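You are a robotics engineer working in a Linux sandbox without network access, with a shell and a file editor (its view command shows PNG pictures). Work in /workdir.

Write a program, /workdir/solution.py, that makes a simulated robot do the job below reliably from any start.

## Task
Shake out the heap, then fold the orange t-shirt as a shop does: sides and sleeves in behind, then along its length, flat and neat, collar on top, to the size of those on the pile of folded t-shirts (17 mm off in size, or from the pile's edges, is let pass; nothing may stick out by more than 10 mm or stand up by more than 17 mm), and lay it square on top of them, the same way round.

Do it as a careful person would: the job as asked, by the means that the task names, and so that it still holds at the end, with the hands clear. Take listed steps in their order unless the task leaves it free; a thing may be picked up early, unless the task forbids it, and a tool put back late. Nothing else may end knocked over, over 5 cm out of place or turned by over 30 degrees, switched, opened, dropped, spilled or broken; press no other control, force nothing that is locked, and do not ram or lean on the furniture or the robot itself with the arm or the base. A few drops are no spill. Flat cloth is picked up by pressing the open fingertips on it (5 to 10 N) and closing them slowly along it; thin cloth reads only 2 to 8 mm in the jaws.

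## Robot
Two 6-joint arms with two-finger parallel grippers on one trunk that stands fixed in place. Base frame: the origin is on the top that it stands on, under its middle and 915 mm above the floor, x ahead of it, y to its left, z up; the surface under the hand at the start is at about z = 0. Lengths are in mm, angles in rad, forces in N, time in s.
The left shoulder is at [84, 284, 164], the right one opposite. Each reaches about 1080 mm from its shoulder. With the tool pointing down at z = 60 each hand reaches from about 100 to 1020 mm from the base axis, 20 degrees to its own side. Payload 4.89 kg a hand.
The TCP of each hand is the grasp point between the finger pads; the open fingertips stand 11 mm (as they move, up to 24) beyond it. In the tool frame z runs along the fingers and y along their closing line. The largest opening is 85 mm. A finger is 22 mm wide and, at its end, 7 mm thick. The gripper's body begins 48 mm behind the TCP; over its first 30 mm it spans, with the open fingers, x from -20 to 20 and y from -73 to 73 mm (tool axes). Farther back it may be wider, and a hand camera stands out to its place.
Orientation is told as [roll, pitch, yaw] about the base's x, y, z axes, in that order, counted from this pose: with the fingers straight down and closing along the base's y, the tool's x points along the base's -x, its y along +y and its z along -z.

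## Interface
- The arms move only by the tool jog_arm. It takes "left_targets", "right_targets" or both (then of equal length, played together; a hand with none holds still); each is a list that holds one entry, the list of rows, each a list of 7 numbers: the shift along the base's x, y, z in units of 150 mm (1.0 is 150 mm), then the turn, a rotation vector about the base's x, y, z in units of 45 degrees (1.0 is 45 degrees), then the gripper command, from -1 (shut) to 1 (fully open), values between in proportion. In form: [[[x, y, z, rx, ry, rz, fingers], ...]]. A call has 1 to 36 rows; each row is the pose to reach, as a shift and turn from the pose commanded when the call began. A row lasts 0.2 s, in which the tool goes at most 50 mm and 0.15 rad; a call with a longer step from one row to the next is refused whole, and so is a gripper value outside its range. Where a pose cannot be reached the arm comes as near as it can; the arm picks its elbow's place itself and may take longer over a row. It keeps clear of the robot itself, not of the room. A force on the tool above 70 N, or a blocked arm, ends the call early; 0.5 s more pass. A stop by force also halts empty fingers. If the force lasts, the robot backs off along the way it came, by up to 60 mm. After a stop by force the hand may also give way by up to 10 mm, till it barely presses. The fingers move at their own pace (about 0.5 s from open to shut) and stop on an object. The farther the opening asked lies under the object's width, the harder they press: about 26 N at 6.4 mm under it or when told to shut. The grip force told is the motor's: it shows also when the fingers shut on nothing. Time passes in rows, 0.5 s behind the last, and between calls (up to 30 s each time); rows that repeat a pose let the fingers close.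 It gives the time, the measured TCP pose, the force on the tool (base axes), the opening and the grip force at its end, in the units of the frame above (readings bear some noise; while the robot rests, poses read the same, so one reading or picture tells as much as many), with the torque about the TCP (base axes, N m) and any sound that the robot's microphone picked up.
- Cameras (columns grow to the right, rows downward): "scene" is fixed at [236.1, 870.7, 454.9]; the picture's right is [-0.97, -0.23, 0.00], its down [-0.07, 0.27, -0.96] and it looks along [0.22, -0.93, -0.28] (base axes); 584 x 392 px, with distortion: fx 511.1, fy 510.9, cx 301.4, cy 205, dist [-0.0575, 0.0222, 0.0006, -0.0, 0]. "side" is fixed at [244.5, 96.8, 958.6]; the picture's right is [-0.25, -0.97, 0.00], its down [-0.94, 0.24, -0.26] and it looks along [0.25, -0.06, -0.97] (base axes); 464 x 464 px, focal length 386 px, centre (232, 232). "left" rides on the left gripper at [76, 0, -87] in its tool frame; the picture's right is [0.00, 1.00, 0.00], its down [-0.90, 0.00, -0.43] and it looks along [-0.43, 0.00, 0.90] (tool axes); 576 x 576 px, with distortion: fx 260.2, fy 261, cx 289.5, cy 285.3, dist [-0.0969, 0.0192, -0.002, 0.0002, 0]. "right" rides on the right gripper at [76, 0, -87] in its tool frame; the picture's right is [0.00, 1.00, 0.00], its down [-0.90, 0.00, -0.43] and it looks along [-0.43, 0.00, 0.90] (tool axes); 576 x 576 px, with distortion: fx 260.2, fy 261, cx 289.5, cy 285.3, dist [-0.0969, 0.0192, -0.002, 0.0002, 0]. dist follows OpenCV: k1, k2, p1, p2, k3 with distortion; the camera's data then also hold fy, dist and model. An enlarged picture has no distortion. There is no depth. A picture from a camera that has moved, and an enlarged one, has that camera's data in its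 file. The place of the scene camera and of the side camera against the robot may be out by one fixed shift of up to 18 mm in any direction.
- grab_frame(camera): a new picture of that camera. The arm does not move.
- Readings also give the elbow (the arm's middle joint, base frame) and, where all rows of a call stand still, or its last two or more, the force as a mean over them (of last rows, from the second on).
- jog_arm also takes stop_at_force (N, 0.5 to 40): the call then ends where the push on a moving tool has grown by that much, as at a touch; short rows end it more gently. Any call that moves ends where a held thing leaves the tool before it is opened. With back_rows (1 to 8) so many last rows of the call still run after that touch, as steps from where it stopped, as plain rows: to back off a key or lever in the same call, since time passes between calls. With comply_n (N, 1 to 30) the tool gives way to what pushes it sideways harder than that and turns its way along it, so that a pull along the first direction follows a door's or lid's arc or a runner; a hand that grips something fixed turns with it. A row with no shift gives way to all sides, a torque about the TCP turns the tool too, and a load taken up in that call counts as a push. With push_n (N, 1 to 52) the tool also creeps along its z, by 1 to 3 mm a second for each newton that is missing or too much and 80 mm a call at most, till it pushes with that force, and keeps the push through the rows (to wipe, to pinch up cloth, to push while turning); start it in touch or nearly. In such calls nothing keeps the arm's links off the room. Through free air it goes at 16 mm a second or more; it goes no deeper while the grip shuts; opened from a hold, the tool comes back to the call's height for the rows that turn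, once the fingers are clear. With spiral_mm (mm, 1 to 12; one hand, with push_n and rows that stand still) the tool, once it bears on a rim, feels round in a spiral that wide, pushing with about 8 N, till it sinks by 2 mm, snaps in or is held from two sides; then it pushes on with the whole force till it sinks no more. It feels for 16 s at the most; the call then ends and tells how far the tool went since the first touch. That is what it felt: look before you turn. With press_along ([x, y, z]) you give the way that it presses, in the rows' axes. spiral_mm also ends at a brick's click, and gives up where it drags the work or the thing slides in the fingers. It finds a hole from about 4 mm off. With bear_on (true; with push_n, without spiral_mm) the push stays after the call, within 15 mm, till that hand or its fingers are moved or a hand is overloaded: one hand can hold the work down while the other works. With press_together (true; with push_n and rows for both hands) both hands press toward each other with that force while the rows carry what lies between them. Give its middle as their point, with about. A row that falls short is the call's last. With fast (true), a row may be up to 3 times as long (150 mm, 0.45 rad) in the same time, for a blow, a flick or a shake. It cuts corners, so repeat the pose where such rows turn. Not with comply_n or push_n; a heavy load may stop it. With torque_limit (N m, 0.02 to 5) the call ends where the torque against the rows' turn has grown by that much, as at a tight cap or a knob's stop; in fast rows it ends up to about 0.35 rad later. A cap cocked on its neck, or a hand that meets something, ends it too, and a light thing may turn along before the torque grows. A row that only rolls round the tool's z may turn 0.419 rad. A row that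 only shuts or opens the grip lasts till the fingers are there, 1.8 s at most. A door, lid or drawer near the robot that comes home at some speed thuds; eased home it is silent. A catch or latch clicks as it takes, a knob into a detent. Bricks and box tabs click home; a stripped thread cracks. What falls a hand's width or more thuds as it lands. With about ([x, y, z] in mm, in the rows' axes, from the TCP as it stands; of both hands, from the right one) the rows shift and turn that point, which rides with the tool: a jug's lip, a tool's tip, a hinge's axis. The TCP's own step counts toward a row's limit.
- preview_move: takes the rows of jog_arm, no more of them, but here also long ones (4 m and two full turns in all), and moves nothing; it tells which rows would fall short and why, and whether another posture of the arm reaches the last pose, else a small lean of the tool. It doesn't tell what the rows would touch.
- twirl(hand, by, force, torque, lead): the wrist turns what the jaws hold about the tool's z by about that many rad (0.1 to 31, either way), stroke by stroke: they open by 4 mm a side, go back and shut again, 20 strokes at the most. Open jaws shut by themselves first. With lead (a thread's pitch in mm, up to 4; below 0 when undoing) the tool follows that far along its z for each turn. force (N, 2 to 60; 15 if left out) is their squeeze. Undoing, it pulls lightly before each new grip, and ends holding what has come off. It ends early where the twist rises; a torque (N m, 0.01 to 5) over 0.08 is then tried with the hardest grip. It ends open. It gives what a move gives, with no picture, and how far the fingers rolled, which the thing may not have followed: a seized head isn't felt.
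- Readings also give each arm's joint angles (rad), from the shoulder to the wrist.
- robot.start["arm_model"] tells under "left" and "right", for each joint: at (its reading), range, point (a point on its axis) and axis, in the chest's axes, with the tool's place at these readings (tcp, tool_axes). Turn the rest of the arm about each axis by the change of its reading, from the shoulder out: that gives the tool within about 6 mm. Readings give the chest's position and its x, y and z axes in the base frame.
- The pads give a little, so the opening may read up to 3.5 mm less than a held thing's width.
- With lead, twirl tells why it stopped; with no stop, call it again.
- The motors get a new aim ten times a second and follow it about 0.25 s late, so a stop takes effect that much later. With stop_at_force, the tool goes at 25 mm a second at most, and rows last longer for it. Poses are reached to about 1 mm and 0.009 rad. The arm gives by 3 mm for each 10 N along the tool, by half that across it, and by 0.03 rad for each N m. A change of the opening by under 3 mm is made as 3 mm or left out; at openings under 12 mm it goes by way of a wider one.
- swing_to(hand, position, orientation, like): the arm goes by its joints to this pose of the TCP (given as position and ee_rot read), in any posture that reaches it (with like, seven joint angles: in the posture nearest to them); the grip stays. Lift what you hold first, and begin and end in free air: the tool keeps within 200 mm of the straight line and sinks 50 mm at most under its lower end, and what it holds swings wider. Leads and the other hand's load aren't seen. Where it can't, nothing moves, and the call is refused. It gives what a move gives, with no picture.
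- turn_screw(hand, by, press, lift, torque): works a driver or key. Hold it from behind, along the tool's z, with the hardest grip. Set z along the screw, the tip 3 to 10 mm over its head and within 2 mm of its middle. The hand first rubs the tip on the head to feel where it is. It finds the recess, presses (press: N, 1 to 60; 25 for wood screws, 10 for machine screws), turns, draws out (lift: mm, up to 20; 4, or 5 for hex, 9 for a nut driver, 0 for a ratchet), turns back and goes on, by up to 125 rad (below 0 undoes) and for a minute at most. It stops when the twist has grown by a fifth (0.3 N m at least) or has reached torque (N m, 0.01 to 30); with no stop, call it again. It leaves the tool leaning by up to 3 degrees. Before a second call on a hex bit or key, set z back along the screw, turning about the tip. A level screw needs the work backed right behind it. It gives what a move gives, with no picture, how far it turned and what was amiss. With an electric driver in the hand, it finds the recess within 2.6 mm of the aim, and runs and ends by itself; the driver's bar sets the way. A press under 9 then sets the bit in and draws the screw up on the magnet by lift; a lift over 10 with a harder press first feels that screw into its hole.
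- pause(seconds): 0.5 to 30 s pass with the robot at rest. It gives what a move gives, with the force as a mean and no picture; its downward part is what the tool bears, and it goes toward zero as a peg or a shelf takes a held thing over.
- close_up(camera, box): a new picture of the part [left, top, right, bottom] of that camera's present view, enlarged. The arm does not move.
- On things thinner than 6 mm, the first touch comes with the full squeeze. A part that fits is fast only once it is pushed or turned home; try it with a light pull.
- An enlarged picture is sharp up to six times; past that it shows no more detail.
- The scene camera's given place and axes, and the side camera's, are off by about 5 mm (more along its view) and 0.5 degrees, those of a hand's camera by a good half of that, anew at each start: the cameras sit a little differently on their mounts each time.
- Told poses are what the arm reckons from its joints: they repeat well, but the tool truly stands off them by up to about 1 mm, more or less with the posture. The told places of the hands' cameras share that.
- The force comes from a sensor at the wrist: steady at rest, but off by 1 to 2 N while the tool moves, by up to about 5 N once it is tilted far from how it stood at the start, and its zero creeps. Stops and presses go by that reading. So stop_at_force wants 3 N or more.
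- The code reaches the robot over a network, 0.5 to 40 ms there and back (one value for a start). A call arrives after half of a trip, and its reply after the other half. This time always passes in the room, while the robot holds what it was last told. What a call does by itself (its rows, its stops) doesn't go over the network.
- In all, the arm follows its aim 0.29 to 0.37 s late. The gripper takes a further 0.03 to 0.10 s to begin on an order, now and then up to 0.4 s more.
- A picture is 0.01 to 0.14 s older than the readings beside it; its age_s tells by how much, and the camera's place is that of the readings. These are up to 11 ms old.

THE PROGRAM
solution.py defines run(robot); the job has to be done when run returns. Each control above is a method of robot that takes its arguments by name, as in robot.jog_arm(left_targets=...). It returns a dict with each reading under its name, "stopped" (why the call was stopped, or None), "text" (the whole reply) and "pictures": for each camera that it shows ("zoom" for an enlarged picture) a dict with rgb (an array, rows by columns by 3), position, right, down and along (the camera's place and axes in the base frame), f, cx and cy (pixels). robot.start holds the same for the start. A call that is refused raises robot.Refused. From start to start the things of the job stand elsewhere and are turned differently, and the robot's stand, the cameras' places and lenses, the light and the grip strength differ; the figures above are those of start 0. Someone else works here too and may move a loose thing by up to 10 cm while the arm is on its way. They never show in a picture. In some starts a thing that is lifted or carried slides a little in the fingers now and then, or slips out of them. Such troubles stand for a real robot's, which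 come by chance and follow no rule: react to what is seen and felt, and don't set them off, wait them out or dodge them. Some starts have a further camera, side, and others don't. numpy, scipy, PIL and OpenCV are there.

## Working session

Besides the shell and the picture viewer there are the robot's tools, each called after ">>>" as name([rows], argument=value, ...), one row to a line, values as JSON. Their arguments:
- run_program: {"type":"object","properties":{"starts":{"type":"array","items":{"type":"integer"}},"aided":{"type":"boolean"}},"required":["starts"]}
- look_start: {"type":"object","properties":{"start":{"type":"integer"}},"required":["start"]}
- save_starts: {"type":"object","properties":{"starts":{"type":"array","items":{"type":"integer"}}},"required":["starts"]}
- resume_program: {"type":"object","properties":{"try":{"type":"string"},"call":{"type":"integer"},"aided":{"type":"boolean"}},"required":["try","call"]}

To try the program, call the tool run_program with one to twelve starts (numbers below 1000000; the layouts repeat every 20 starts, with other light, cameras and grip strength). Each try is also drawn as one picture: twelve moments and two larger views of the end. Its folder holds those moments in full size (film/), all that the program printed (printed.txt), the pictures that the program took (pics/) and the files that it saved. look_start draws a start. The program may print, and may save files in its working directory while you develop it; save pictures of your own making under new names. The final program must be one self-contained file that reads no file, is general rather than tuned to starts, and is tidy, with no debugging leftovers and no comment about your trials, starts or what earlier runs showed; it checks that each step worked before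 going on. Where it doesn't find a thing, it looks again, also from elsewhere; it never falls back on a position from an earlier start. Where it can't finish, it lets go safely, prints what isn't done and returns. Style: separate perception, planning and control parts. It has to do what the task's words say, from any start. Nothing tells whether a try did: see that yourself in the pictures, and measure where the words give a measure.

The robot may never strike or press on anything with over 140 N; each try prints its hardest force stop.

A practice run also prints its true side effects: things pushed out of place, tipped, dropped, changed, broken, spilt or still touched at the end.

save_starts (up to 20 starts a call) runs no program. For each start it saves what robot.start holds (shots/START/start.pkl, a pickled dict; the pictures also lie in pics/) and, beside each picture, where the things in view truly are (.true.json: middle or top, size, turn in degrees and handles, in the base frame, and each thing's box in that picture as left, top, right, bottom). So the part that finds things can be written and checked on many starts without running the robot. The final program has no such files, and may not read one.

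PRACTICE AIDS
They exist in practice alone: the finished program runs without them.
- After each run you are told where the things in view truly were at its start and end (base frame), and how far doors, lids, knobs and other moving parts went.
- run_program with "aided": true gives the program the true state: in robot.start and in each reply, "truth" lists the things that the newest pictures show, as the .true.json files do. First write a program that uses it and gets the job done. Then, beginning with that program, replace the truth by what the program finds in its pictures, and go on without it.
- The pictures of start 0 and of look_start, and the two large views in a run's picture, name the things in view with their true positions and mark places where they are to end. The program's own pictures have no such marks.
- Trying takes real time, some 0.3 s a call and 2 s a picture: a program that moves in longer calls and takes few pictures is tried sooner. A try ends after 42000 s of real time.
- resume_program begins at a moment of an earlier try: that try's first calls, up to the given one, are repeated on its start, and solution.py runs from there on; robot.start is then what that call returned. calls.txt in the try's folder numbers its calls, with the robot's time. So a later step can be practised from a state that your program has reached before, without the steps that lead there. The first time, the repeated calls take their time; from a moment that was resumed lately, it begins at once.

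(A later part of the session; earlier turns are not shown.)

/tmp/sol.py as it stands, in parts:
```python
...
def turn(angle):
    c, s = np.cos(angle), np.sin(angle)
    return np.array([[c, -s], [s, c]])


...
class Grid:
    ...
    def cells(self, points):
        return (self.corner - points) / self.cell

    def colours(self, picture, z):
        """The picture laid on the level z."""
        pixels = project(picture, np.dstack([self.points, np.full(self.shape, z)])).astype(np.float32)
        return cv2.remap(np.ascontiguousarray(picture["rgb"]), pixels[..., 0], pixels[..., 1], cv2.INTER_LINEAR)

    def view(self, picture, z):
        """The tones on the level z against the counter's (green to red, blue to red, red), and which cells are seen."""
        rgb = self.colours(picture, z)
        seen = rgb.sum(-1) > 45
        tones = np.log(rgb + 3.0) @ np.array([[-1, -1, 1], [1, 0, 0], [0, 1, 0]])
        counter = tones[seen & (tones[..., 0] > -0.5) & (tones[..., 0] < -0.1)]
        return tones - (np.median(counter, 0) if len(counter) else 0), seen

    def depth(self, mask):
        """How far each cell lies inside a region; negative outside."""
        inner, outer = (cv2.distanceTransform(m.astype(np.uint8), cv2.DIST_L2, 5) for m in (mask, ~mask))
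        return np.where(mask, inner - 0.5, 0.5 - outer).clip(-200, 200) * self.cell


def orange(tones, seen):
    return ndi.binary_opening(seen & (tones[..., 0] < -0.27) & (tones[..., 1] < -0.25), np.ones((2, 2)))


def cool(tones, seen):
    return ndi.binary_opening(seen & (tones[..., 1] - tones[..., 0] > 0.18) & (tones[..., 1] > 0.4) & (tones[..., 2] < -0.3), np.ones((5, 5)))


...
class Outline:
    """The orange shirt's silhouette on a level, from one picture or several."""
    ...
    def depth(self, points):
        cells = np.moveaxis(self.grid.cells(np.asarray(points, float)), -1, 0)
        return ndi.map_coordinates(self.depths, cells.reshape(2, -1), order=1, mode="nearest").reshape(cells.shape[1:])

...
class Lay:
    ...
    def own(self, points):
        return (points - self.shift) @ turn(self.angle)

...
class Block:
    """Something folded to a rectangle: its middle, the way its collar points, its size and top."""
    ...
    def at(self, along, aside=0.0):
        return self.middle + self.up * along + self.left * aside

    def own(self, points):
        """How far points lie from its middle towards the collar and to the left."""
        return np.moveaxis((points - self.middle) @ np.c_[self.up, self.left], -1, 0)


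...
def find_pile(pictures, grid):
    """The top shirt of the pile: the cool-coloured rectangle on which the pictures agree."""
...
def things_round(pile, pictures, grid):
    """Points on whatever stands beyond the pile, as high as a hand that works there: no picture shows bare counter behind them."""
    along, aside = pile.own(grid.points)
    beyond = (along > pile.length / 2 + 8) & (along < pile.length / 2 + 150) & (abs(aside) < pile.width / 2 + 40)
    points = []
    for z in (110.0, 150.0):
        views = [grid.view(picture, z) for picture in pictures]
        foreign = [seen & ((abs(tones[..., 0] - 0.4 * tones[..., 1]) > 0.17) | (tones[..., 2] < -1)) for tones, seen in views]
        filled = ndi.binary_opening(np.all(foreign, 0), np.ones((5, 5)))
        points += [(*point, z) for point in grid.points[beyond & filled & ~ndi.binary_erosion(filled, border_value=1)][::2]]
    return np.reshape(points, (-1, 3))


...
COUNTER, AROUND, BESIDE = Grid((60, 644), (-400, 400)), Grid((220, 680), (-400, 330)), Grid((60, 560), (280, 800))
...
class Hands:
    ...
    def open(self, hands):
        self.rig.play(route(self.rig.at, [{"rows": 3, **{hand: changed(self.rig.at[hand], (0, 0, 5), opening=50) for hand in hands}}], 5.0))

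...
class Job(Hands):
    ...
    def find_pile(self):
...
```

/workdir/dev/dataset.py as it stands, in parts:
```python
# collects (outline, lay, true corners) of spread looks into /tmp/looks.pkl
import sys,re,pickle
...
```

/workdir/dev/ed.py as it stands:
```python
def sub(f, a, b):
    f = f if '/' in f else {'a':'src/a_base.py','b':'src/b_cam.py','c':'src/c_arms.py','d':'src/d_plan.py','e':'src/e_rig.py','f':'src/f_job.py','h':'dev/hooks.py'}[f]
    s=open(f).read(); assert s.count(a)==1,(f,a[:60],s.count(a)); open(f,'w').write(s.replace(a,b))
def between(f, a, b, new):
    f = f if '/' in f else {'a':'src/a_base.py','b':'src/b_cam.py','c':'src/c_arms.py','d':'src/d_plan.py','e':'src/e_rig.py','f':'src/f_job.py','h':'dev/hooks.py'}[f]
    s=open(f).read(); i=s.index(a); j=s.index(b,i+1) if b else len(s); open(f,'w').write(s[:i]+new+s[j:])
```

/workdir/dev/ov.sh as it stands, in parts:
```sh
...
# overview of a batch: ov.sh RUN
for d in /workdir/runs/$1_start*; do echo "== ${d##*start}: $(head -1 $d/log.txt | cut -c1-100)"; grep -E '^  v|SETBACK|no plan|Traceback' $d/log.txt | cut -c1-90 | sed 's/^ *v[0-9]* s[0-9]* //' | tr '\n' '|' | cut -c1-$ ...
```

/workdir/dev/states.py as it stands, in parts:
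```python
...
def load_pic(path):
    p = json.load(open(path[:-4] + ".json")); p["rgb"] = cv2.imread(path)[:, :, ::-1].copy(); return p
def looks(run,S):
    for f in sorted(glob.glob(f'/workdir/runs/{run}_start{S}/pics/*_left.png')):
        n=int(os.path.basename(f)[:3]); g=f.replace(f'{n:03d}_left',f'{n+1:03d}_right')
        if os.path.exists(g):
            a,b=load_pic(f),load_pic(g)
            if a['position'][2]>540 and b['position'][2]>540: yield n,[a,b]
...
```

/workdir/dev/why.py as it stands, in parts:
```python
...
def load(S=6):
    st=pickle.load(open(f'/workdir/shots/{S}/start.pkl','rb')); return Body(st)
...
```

View /tmp/m.png

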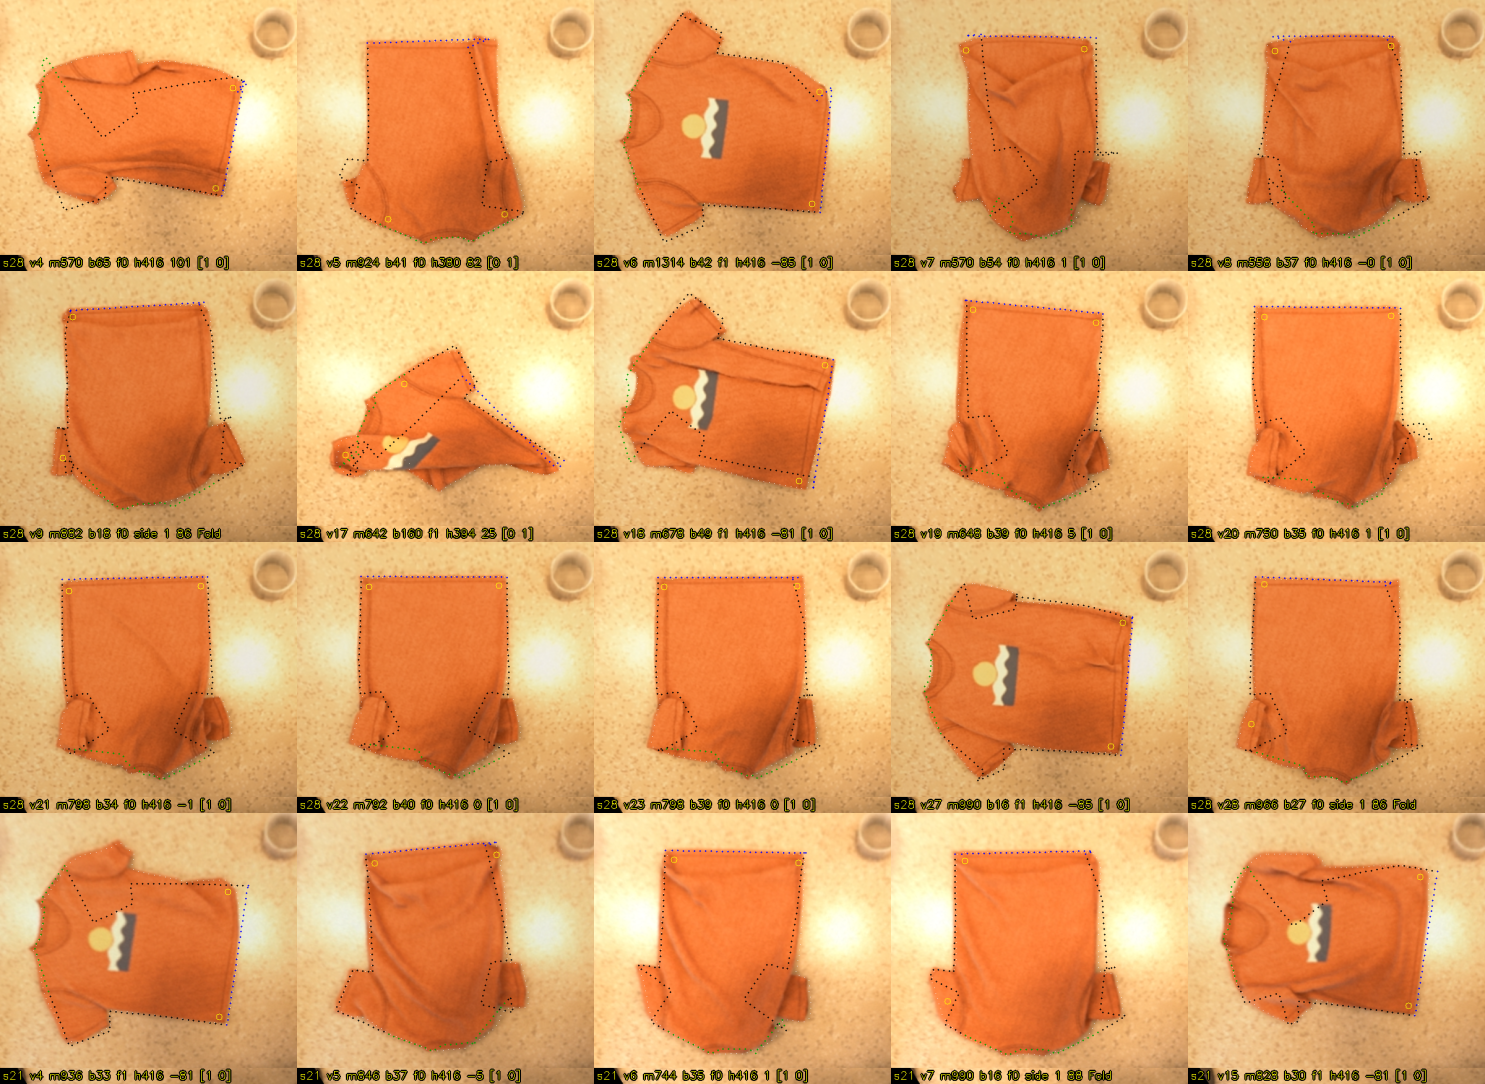

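```bash
cd /workdir && for d in runs/016_start* runs/015_start*; do echo "${d##*/}: $(grep -E '^  v|no plan' $d/log.txt | sed 's/^ *v[0-9]* s[0-9]* //' | sed '/side/q' | sed -E 's/ -?[0-9]+ \[/[/; s/Dangle/D/; s/^v([0-9]+) /\1:/' | tr '\n' '|' | cut -c1-420)"; done
```

```text
016_start0: 1: D|2: h320[-1  0]|3:m1038 b102 s77 f0 h416[1 0]|4:m1194 b8 s50 f0 side 1 90 Fold|
016_start10: 1: D|2: h320[-1  0]|3:m822 b143 s109 f0 h416[1 0]|4:m1386 b6 s59 f0 side 1 90 Fold|
016_start11: 1: D|2: h320[-1  0]|3:m972 b64 s50 f0 h416[1 0]|4:m1200 b13 s59 f0 side 1 90 Fold|
016_start13: 1: D|2: h320[-1  0]|3:m828 b136 s99 f0 h416[1 0]|4:m1230 b5 s48 f1 h416[0 1]|5:m1248 b5 s54 f1 h416[1 0]|6:m930 b38 s82 f0 h416[1 0]|7:m1320 b7 s56 f0 side 1 91 Fold|
016_start15: 1: D|2: h320[-1  0]|3:m798 b141 s102 f0 h416[1 0]|4:m1374 b6 s57 f0 side 1 91 Fold|
016_start16: 1: D|2: h320[-1  0]|3:m672 b197 s76 f0 h380[0 1]|4:m960 b13 s83 f1 h416[1 0]|5:m1116 b16 s65 f0 h416[1 0]|6:m1152 b19 s64 f0 side 1 90 Fold|
016_start2: 1: D|2: h320[-1  0]|3:m660 b193 s80 f0 h380[0 1]|4:m1074 b20 s67 f1 h416[1 0]|5:m906 b24 s39 f0 h416[1 0]|6:m1182 b12 s62 f0 side 1 91 Fold|
016_start4: 1: D|2: h320[-1  0]|3:m822 b165 s51 f0 h380[0 1]|4:m654 b29 s80 f0 h380[0 1]|5:m900 b14 s85 f0 h416[1 0]|6:m1212 b10 s60 f0 side 1 91 Fold|
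016_start5: 1: D|2: h320[-1  0]|3:m744 b159 s98 f1 h394[0 1]|    no plan|4:m516 b72 s103 f1 D|5: h320[-1  0]|6:m390 b176 s179 f1 D|7:m432 b178 s179 f1 D|    no plan|    no plan|    no plan|8:m438 b178 s180 f1 D|9: h320[-1  0]|
016_start6: 1: D|2: h320[-1  0]|3:m756 b163 s103 f0 h389[0 1]|    no plan|4:m534 b37 s117 f0 D|5: h320[-1  0]|6:m444 b180 s143 f0 D|7: h320[-1  0]|8:m846 b205 s29 f0 h380[0 1]|9:m966 b15 s59 f0 h416[1 0]|10:m1182 b8 s60 f0 side 1 92 Fold|
016_start7: 1: D|2: h320[-1  0]|3:m786 b143 s106 f0 h416[1 0]|4:m1158 b9 s23 f1 h416[0 1]|5:m1368 b6 s39 f1 h416[1 0]|6:m1098 b20 s51 f0 h416[1 0]|7:m1056 b18 s61 f0 side 1 92 Fold|
016_start9: 1: D|2: h320[-1  0]|3:m990 b120 s83 f0 h416[1 0]|4:m1308 b3 s52 f0 side 1 90 Fold|
015_start0: 1: D|2: h320[-1  0]|3:m930 b124 s89 f0 h416[1 0]|4:m1272 b14 s52 f0 side 1 91 Fold|
015_start10: 1: D|2: h320[-1  0]|3:m786 b163 s133 f0 h416[1 0]|4:m1140 b15 s42 f0 side 1 90 Fold|
015_start11: 1: D|2: h320[-1  0]|3:m906 b127 s98 f0 h416[1 0]|4:m1386 b5 s56 f0 sleeves|
015_start13: 1: D|2: h320[-1  0]|3:m822 b144 s108 f0 h416[1 0]|4:m1446 b4 s56 f1 h416[0 1]|5:m1398 b7 s58 f1 h416[1 0]|6:m1056 b19 s32 f0 h416[1 0]|7:m1176 b20 s53 f0 sleeves|
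015_start15: 1: D|2: h320[-1  0]|3:m846 b139 s101 f0 h416[1 0]|4:m1266 b8 s21 f0 sleeves|
015_start16: 1: D|2: h320[-1  0]|3:m708 b197 s68 f0 h380[0 1]|4:m978 b16 s82 f1 h416[1 0]|5:m996 b14 s42 f0 sleeves|
015_start2: 1: D|2: h320[-1  0]|3:m624 b189 s77 f0 h380[0 1]|4:m630 b32 s87 f1 h380[0 1]|5:m846 b20 s47 f1 h416[1 0]|6:m1152 b13 s28 f0 side 1 91 Fold|
015_start4: 1: D|2: h320[-1  0]|3:m360 b163 s163 f0 D|4: h320[-1  0]|5:m660 b169 s100 f0 h394[0 1]|6:m522 b45 s95 f1 D|7: h320[-1  0]|8:m780 b191 s90 f0 h389[0 1]|9:m924 b22 s47 f0 h416[1 0]|10:m1176 b22 s51 f0 h416[1 0]|11:m1248 b10 s67 f0 sleeves|
015_start5: 1: D|2: h320[-1  0]|3:m1008 b34 s34 f0 h416[1 0]|4:m1008 b26 s51 f0 h416[1 0]|5:m1248 b7 s63 f0 side 1 92 Fold|
015_start6: 1: D|2: h320[-1  0]|3:m504 b195 s63 f0 D|4: h320[-1  0]|5:m288 b250 s278 f0 D|6: h320[-1  0]|7:m690 b181 s96 f0 h389[0 1]|8:m510 b53 s109 f0 D|9: h320[-1  0]|10:m636 b153 s159 f0 h416[0 1]|11:m606 b137 s160 f0 h416[0 1]|    no plan|
015_start7: 1: D|2: h320[-1  0]|3:m876 b132 s95 f0 h416[1 0]|4:m1272 b4 s45 f1 h416[0 1]|5:m1176 b10 s56 f1 h416[1 0]|6:m888 b30 s84 f0 h416[1 0]|7:m1068 b16 s76 f0 sleeves|    no plan|
015_start9: 1: D|2: h320[-1  0]|3:m936 b115 s74 f0 h416[1 0]|4:m1260 b9 s59 f0 sleeves|    no plan|
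```

```bash
cd /workdir && python3 - <<'E'
import pickle,cv2,numpy as np,glob
ims=[]
for f in ['runs/017_start21/laid%d.pkl'%n for n in range(20)]:
    try: m,P,t=pickle.load(open(f,'rb'))
    except FileNotFoundError: continue
    n=f.split('laid')[1][:-4]
    ims+= [cv2.resize(P[0]['rgb'][:,:,::-1],(500,500)), cv2.resize(P[2]['rgb'][:,:,::-1],(500,500)), cv2.resize(cv2.imread(f'runs/017_start21/laid_side{n}.png'),(500,500))]
    print(f,t)
cv2.imwrite('/tmp/m.png',np.vstack([np.hstack(ims[i:i+3]) for i in range(0,len(ims),3)]))
E
grep -A3 -E 'laid' runs/017_start21/log.txt | cut -c1-330
```

```text
runs/017_start21/laid7.pkl 77.0
runs/017_start21/laid13.pkl 76.0
  v21 s21 v21 laid 192 x 215 r74 d13 o[-4,-14,4,12] 2
    truth [[364, 628, 49], [383, 572, 48], [334, 551, 46], [281, 642, 61]] neck [399.0, 625.0, 43.0] open 0.29 top 77.0 hull [[429, 547, 58], [337, 705, 49], [172, 611, 65], [262, 448, 57]]
    piles [([305.0, 541.0, 10.0], 5.0, 0), ([308.0, 585.0, 31.0], 24.0, 0)]
    scan laid 7
    truth [[364, 628, 49], [383, 572, 48], [334, 551, 46], [281, 642, 61]] neck [399.0, 625.0, 43.0] open 0.29 top 77.0 hull [[429, 547, 58], [337, 705, 49], [172, 611, 65], [262, 448, 57]]
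SETBACK a side sticks out by 74 mm
SETBACK the shirt is not in view
--
  v34 s21 v34 laid 186 x 225 r3 d30 o[5,-8,-1,9] 3
    truth [[360, 630, 51], [383, 582, 48], [349, 538, 51], [314, 631, 52]] neck [397.0, 631.0, 43.0] open 0.28 top 76.0 hull [[426, 545, 72], [349, 702, 64], [169, 622, 59], [250, 457, 61]]
    piles [([299.0, 541.0, 10.0], 5.0, 0), ([302.0, 586.0, 31.0], 24.0, 0)]
    scan laid 13
    truth [[360, 630, 51], [383, 582, 48], [349, 538, 51], [314, 631, 52]] neck [397.0, 631.0, 43.0] open 0.28 top 76.0 hull [[426, 545, 72], [349, 702, 64], [169, 622, 59], [250, 457, 61]]
END
```

View /tmp/m.png

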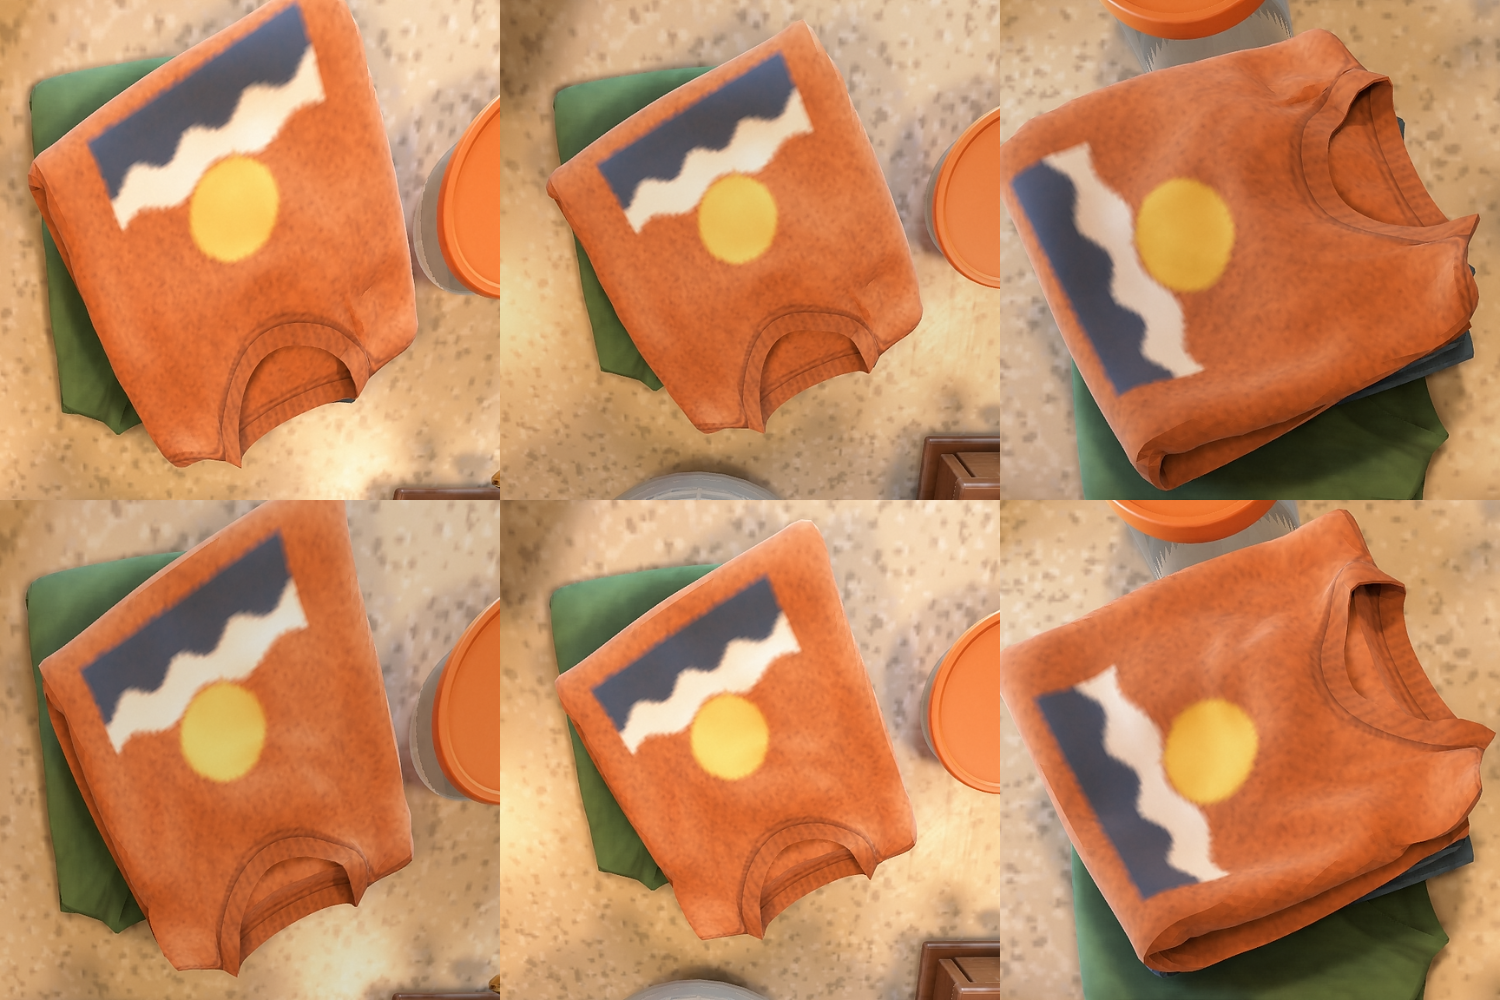

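```bash
cd /workdir && cat src/*.py > /tmp/sol.py && cat > dev/pileviews.py <<'E'
import sys; __name__='x'
exec(open('/workdir/dev/states.py').read())
def pile_pairs(run,S):
    fs=sorted(glob.glob(f'/workdir/runs/{run}_start{S}/pics/*_left.png')); out=[]
    for f,g in zip(fs,fs[1:]):
        a,b=(json.load(open(x[:-4]+'.json'))['position'] for x in (f,g))
        if abs(a[1]-420)<6 and abs(b[1]-620)<6 and abs(a[2]-467)<8: out.append((os.path.basename(f)[:3],[load_pic(f),load_pic(g)]))
    return out
E
python3 - <<'E'
exec(open('/workdir/dev/pileviews.py').read())
ims=[]
for n,P in pile_pairs('017',21):
    try: o=Outline(P,BESIDE,52.0)
    except Setback: print(n,'none'); continue
    for p in P:
        im=BESIDE.colours(p,52.0)[:,:,::-1].copy()
        for q in o.edge: cv2.circle(im,tuple(np.rint(BESIDE.cells(q)[::-1]).astype(int).tolist()),0,(255,255,255),-1)
        ims.append(cv2.resize(im,None,fx=1.4,fy=1.4))
    print(n,o.area)
cv2.imwrite('/tmp/m.png',np.vstack([np.hstack(ims[i:i+4]) for i in range(0,len(ims)//4*4,4)]))
E
```

```text
002 none
262 none
300 24056.0
320 23656.0
464 none
501 35668.0
```

View /tmp/m.png

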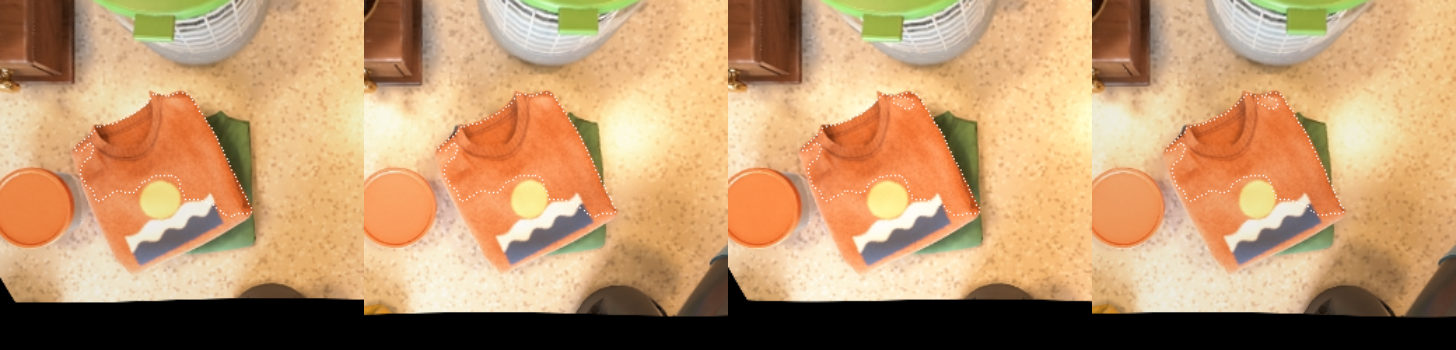

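```bash
cd /workdir && python3 - <<'E'
exec(open('/workdir/dev/pileviews.py').read())
import pickle
def hist(T,sel):
    H,_,_=np.histogram2d(T[sel][:,0],T[sel][:,1],bins=(200,200),range=((-0.9,0.3),(-1.3,0.7))); return np.log1p(H)/np.log1p(H.max()+1)
ims=[]
def add(T,seen,inside,outside,tag):
    im=np.zeros((200,200,3)); im[...,2]=hist(T,inside&seen); im[...,1]=hist(T,outside&seen)
    im=cv2.resize((255*im).astype(np.uint8),(300,300),interpolation=cv2.INTER_NEAREST)
    px=lambda t0,t1:(int((t1+1.3)/2*300),int((t0+0.9)/1.2*300))
    cv2.line(im,px(-0.27,-1.3),px(-0.27,-0.25),(255,255,255)); cv2.line(im,px(-0.9,-0.25),px(-0.27,-0.25),(255,255,255))
    cv2.line(im,px(-0.13-0.4*1.3,-1.3),px(-0.13+0.28,0.7),(255,128,0)); cv2.putText(im,tag,(3,295),0,0.45,(255,255,255)); ims.append(im)
for n,P in pile_pairs('017',21):
    if n not in('300','501'): continue
    b=Block(np.array([300,580.]),turn(0.45)[:,0],0,0); al,asd=b.own(BESIDE.points)
    for p in P:
        T,seen=BESIDE.view(p,52.); add(T,seen,(abs(al)<85)&(abs(asd)<75),(abs(asd)<110)&(BESIDE.points[...,0]<400)&(al>130)|((BESIDE.points[...,1]<430)&(BESIDE.points[...,0]>190)&(BESIDE.points[...,0]<430)),'s21 '+n)
L=pickle.load(open('/tmp/looks.pkl','rb')); done=set()
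for run,S,v,P,c,neck in L:
    o=Outline(P,COUNTER)
    if (S in done) or o.area<110000: continue
    done.add(S)
    for p in P[:1]:
        T,seen=COUNTER.view(p,3.); add(T,seen,o.depths>10,(o.depths<-10)&(o.depths>-60),f'{run} {S} {v}')
while len(ims)%5: ims.append(ims[0]*0)
cv2.imwrite('/tmp/m.png',np.vstack([np.hstack(ims[i:i+5]) for i in range(0,len(ims),5)]))
E
```

```text
(no output)
```

View /tmp/m.png

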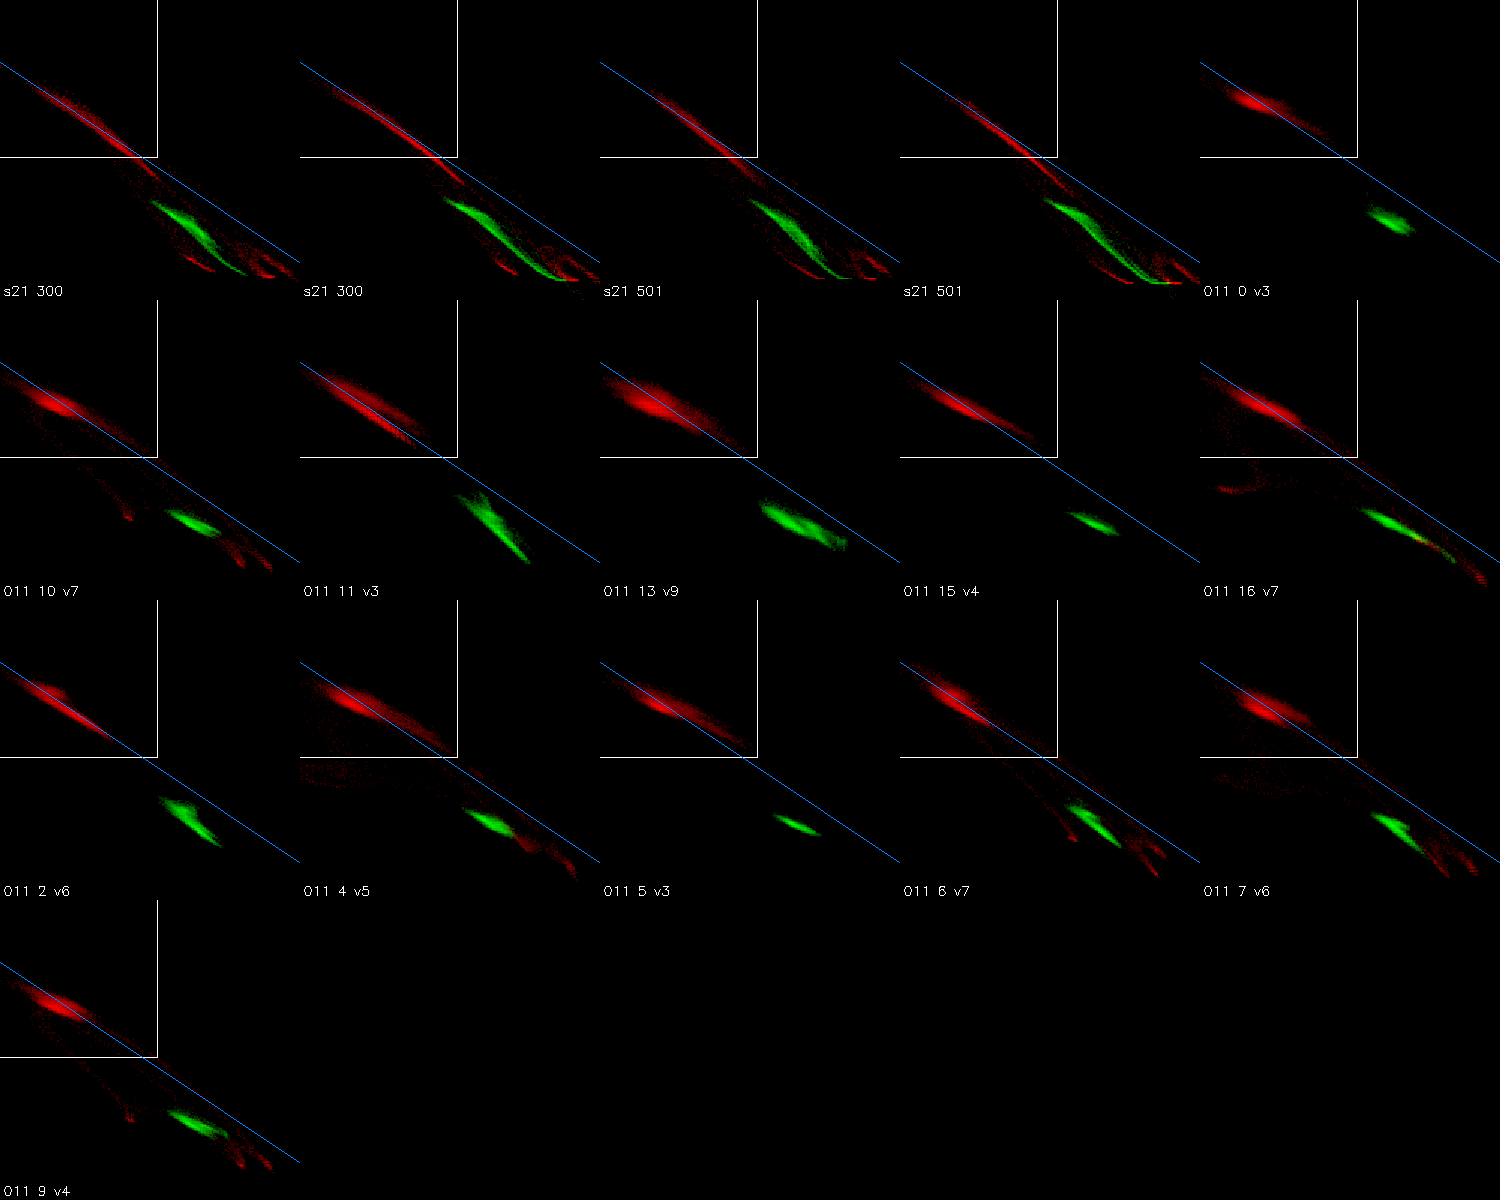

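```bash
cd /workdir && python3 - <<'E'
exec(open('/workdir/dev/pileviews.py').read())
import pickle
old=orange
def mk(thr): return lambda tones,seen: ndi.binary_opening(seen & (3*tones[...,0]-0.8*tones[...,1] < thr) & (tones[...,0]<-0.1), np.ones((2,2)))
L=pickle.load(open('/tmp/looks.pkl','rb'))
for thr in (-0.3,-0.35,-0.4):
    st=[]
    for run,S,v,P,c,neck in L[::2]:
        orange=old; a=Outline(P,COUNTER); orange=mk(thr); b=Outline(P,COUNTER)
        d=a.depth(b.edge); st.append((np.median(d),d.min(),d.max()))
    st=np.array(st); print(thr,np.percentile(st,[0,5,50,95,100],axis=0).round(1).T.tolist())
    for run in ('017','016'):
      for d in glob.glob(f'runs/{run}_start*'):
        S=int(d.split('start')[1])
        for n,P in pile_pairs(run,S):
            try: orange=old; a=Outline(P,BESIDE,52.); orange=mk(thr); b=Outline(P,BESIDE,52.); print('  ',run,S,n,a.area,b.area,end=';')
            except Setback: pass
    print()
E
```

```text
-0.3 [[-2.0, -1.9, -1.5, -1.2, -0.9], [-10.6, -4.6, -3.0, -2.2, -2.1], [0.0, 0.0, 0.1, 0.5, 1.9]]
   017 21 300 24056.0 40224.0;   017 21 320 23656.0 40272.0;   017 21 501 35668.0 38456.0;   016 6 179 42792.0 43552.0;   016 4 140 31756.0 33744.0;   016 10 119 29324.0 36268.0;   016 13 150 31288.0 33056.0;   016 11 118 41220.0 43032.0;   016 7 151 36148.0 38776.0;   016 9 119 37068.0 38120.0;
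-0.35 [[-1.5, -1.3, -0.8, -0.4, -0.3], [-10.9, -4.2, -2.3, -2.0, -2.0], [0.1, 0.1, 0.5, 0.9, 2.0]]
   017 21 300 24056.0 39384.0;   017 21 320 23656.0 39356.0;   017 21 501 35668.0 37680.0;   016 6 179 42792.0 43296.0;   016 4 140 31756.0 33384.0;   016 10 119 29324.0 36084.0;   016 13 150 31288.0 32720.0;   016 11 118 41220.0 42752.0;   016 7 151 36148.0 38648.0;   016 9 119 37068.0 37884.0;
-0.4 [[-1.0, -0.5, -0.2, 0.0, 0.0], [-10.3, -4.0, -2.0, -1.9, -1.7], [0.5, 0.5, 1.1, 2.0, 2.0]]
   017 21 300 24056.0 38480.0;   017 21 320 23656.0 38500.0;   017 21 501 35668.0 36960.0;   016 6 179 42792.0 43052.0;   016 4 140 31756.0 32972.0;   016 10 119 29324.0 35784.0;   016 13 150 31288.0 32304.0;   016 11 118 41220.0 42464.0;   016 7 151 36148.0 38480.0;   016 9 119 37068.0 37604.0;
```

```bash
cd /workdir && python3 - <<'E'
exec(open('/workdir/dev/ed.py').read())
sub('b','return ndi.binary_opening(seen & (tones[..., 0] < -0.27) & (tones[..., 1] < -0.25), np.ones((2, 2)))',
 'return ndi.binary_opening(seen & (tones[..., 0] + 2 * hue(tones) < -0.37) & (tones[..., 0] < -0.1), np.ones((2, 2)))')
sub('b','def orange(tones, seen):','''def hue(tones):
    """How much greener than the counter a tone is, whatever its saturation."""
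    return tones[..., 0] - 0.4 * tones[..., 1]


def orange(tones, seen):''')
sub('b','(abs(tones[..., 0] - 0.4 * tones[..., 1]) > 0.17)','(abs(hue(tones)) > 0.17)')
E
cat src/*.py > /tmp/sol.py; python3 - <<'E'
exec(open('/workdir/dev/pileviews.py').read())
ims=[]
for run in ('017','016'):
  for d in sorted(glob.glob(f'runs/{run}_start*')):
    S=int(d.split('start')[1])
    for n,P in pile_pairs(run,S):
        try: o=Outline(P,BESIDE,52.0)
        except Setback: continue
        if n=='320': continue
        im=cv2.resize(BESIDE.colours(P[1],52.0)[:,:,::-1],None,fx=2,fy=2,interpolation=cv2.INTER_CUBIC)
        for q in o.edge: cv2.circle(im,tuple(np.rint(2*BESIDE.cells(q)[::-1]+.5).astype(int).tolist()),0,(255,255,255),-1)
        c=(2*BESIDE.cells(o.middle)).astype(int); im=im[c[0]-160:c[0]+160,c[1]-150:c[1]+150].copy(); cv2.putText(im,f'{run} {S}',(3,15),0,0.5,(0,0,0)); ims.append(im)
while len(ims)%5: ims.append(ims[0]*0)
cv2.imwrite('/tmp/m.png',np.vstack([np.hstack(ims[i:i+5]) for i in range(0,len(ims),5)]))
E
```

```text
(no output)
```

View /tmp/m.png

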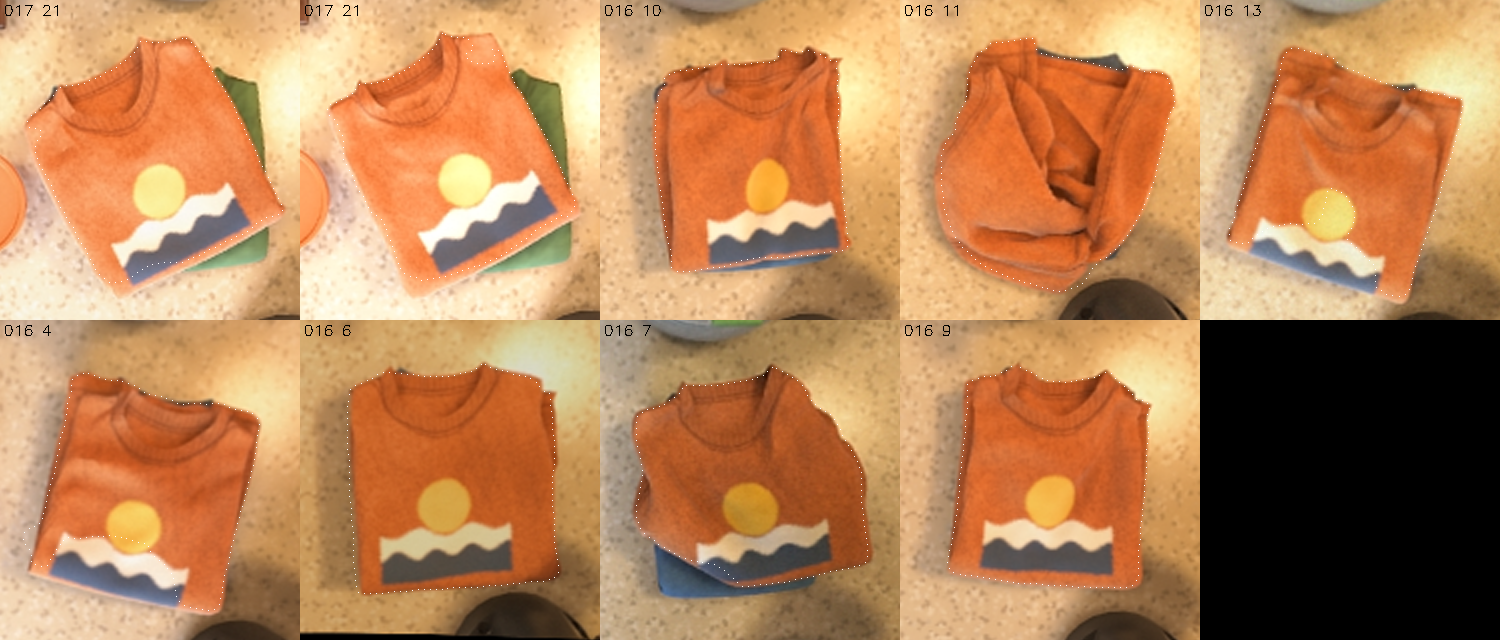

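```bash
cd /workdir && python3 - <<'E'
exec(open('/workdir/dev/ed.py').read())
sub('b','< -0.37)','< -0.4)')
sub('b','''    """Points on whatever stands beyond the pile, as high as a hand that works there: no picture shows bare counter behind them."""''',
'''    """Points on whatever stands beyond the pile or hangs over its end: no picture shows the counter or the pile behind them."""''')
sub('b','beyond = (along > pile.length / 2 + 8) & (along < pile.length / 2 + 150) & (abs(aside) < pile.width / 2 + 40)',
'beyond = (along > pile.length / 2 - 70) & (along < pile.length / 2 + 150) & (abs(aside) < pile.width / 2 + 40)')
sub('b','foreign = [seen & ((abs(hue(tones)) > 0.17) | (tones[..., 2] < -1)) for tones, seen in views]',
'foreign = [seen & ((abs(hue(tones)) > 0.17) | (tones[..., 2] < -1)) & (grid.depth(cool(tones, seen)) < -6) for tones, seen in views]')
E
cat src/*.py > /tmp/sol.py; python3 - <<'E'
exec(open('/workdir/dev/pileviews.py').read())
ims=[]
for run in ('017','016'):
  for d in sorted(glob.glob(f'runs/{run}_start*')):
    S=int(d.split('start')[1])
    n,P=pile_pairs(run,S)[0]
    pile=find_pile(P,BESIDE); T=things_round(pile,P,BESIDE)
    im=cv2.resize(BESIDE.colours(P[0],150.0)[:,:,::-1],None,fx=1.5,fy=1.5,interpolation=cv2.INTER_CUBIC)
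    px=lambda q:tuple(np.rint(1.5*BESIDE.cells(q)[::-1]+.5).astype(int).tolist())
    for q in T: cv2.circle(im,px(q[:2]),1,(0,0,255) if q[2]<120 else (255,0,255),-1)
    cv2.polylines(im,[np.array([px(pile.at(a*pile.length/2,s*pile.width/2)) for a,s in ((1,1),(1,-1),(-1,-1),(-1,1))])],True,(255,255,0))
    im=im[:260,40:340].copy(); cv2.putText(im,f'{run} {S}',(3,250),0,0.5,(0,0,0)); ims.append(im)
while len(ims)%5: ims.append(ims[0]*0)
cv2.imwrite('/tmp/m.png',np.vstack([np.hstack(ims[i:i+5]) for i in range(0,len(ims),5)]))
E
```

```text
(no output)
```

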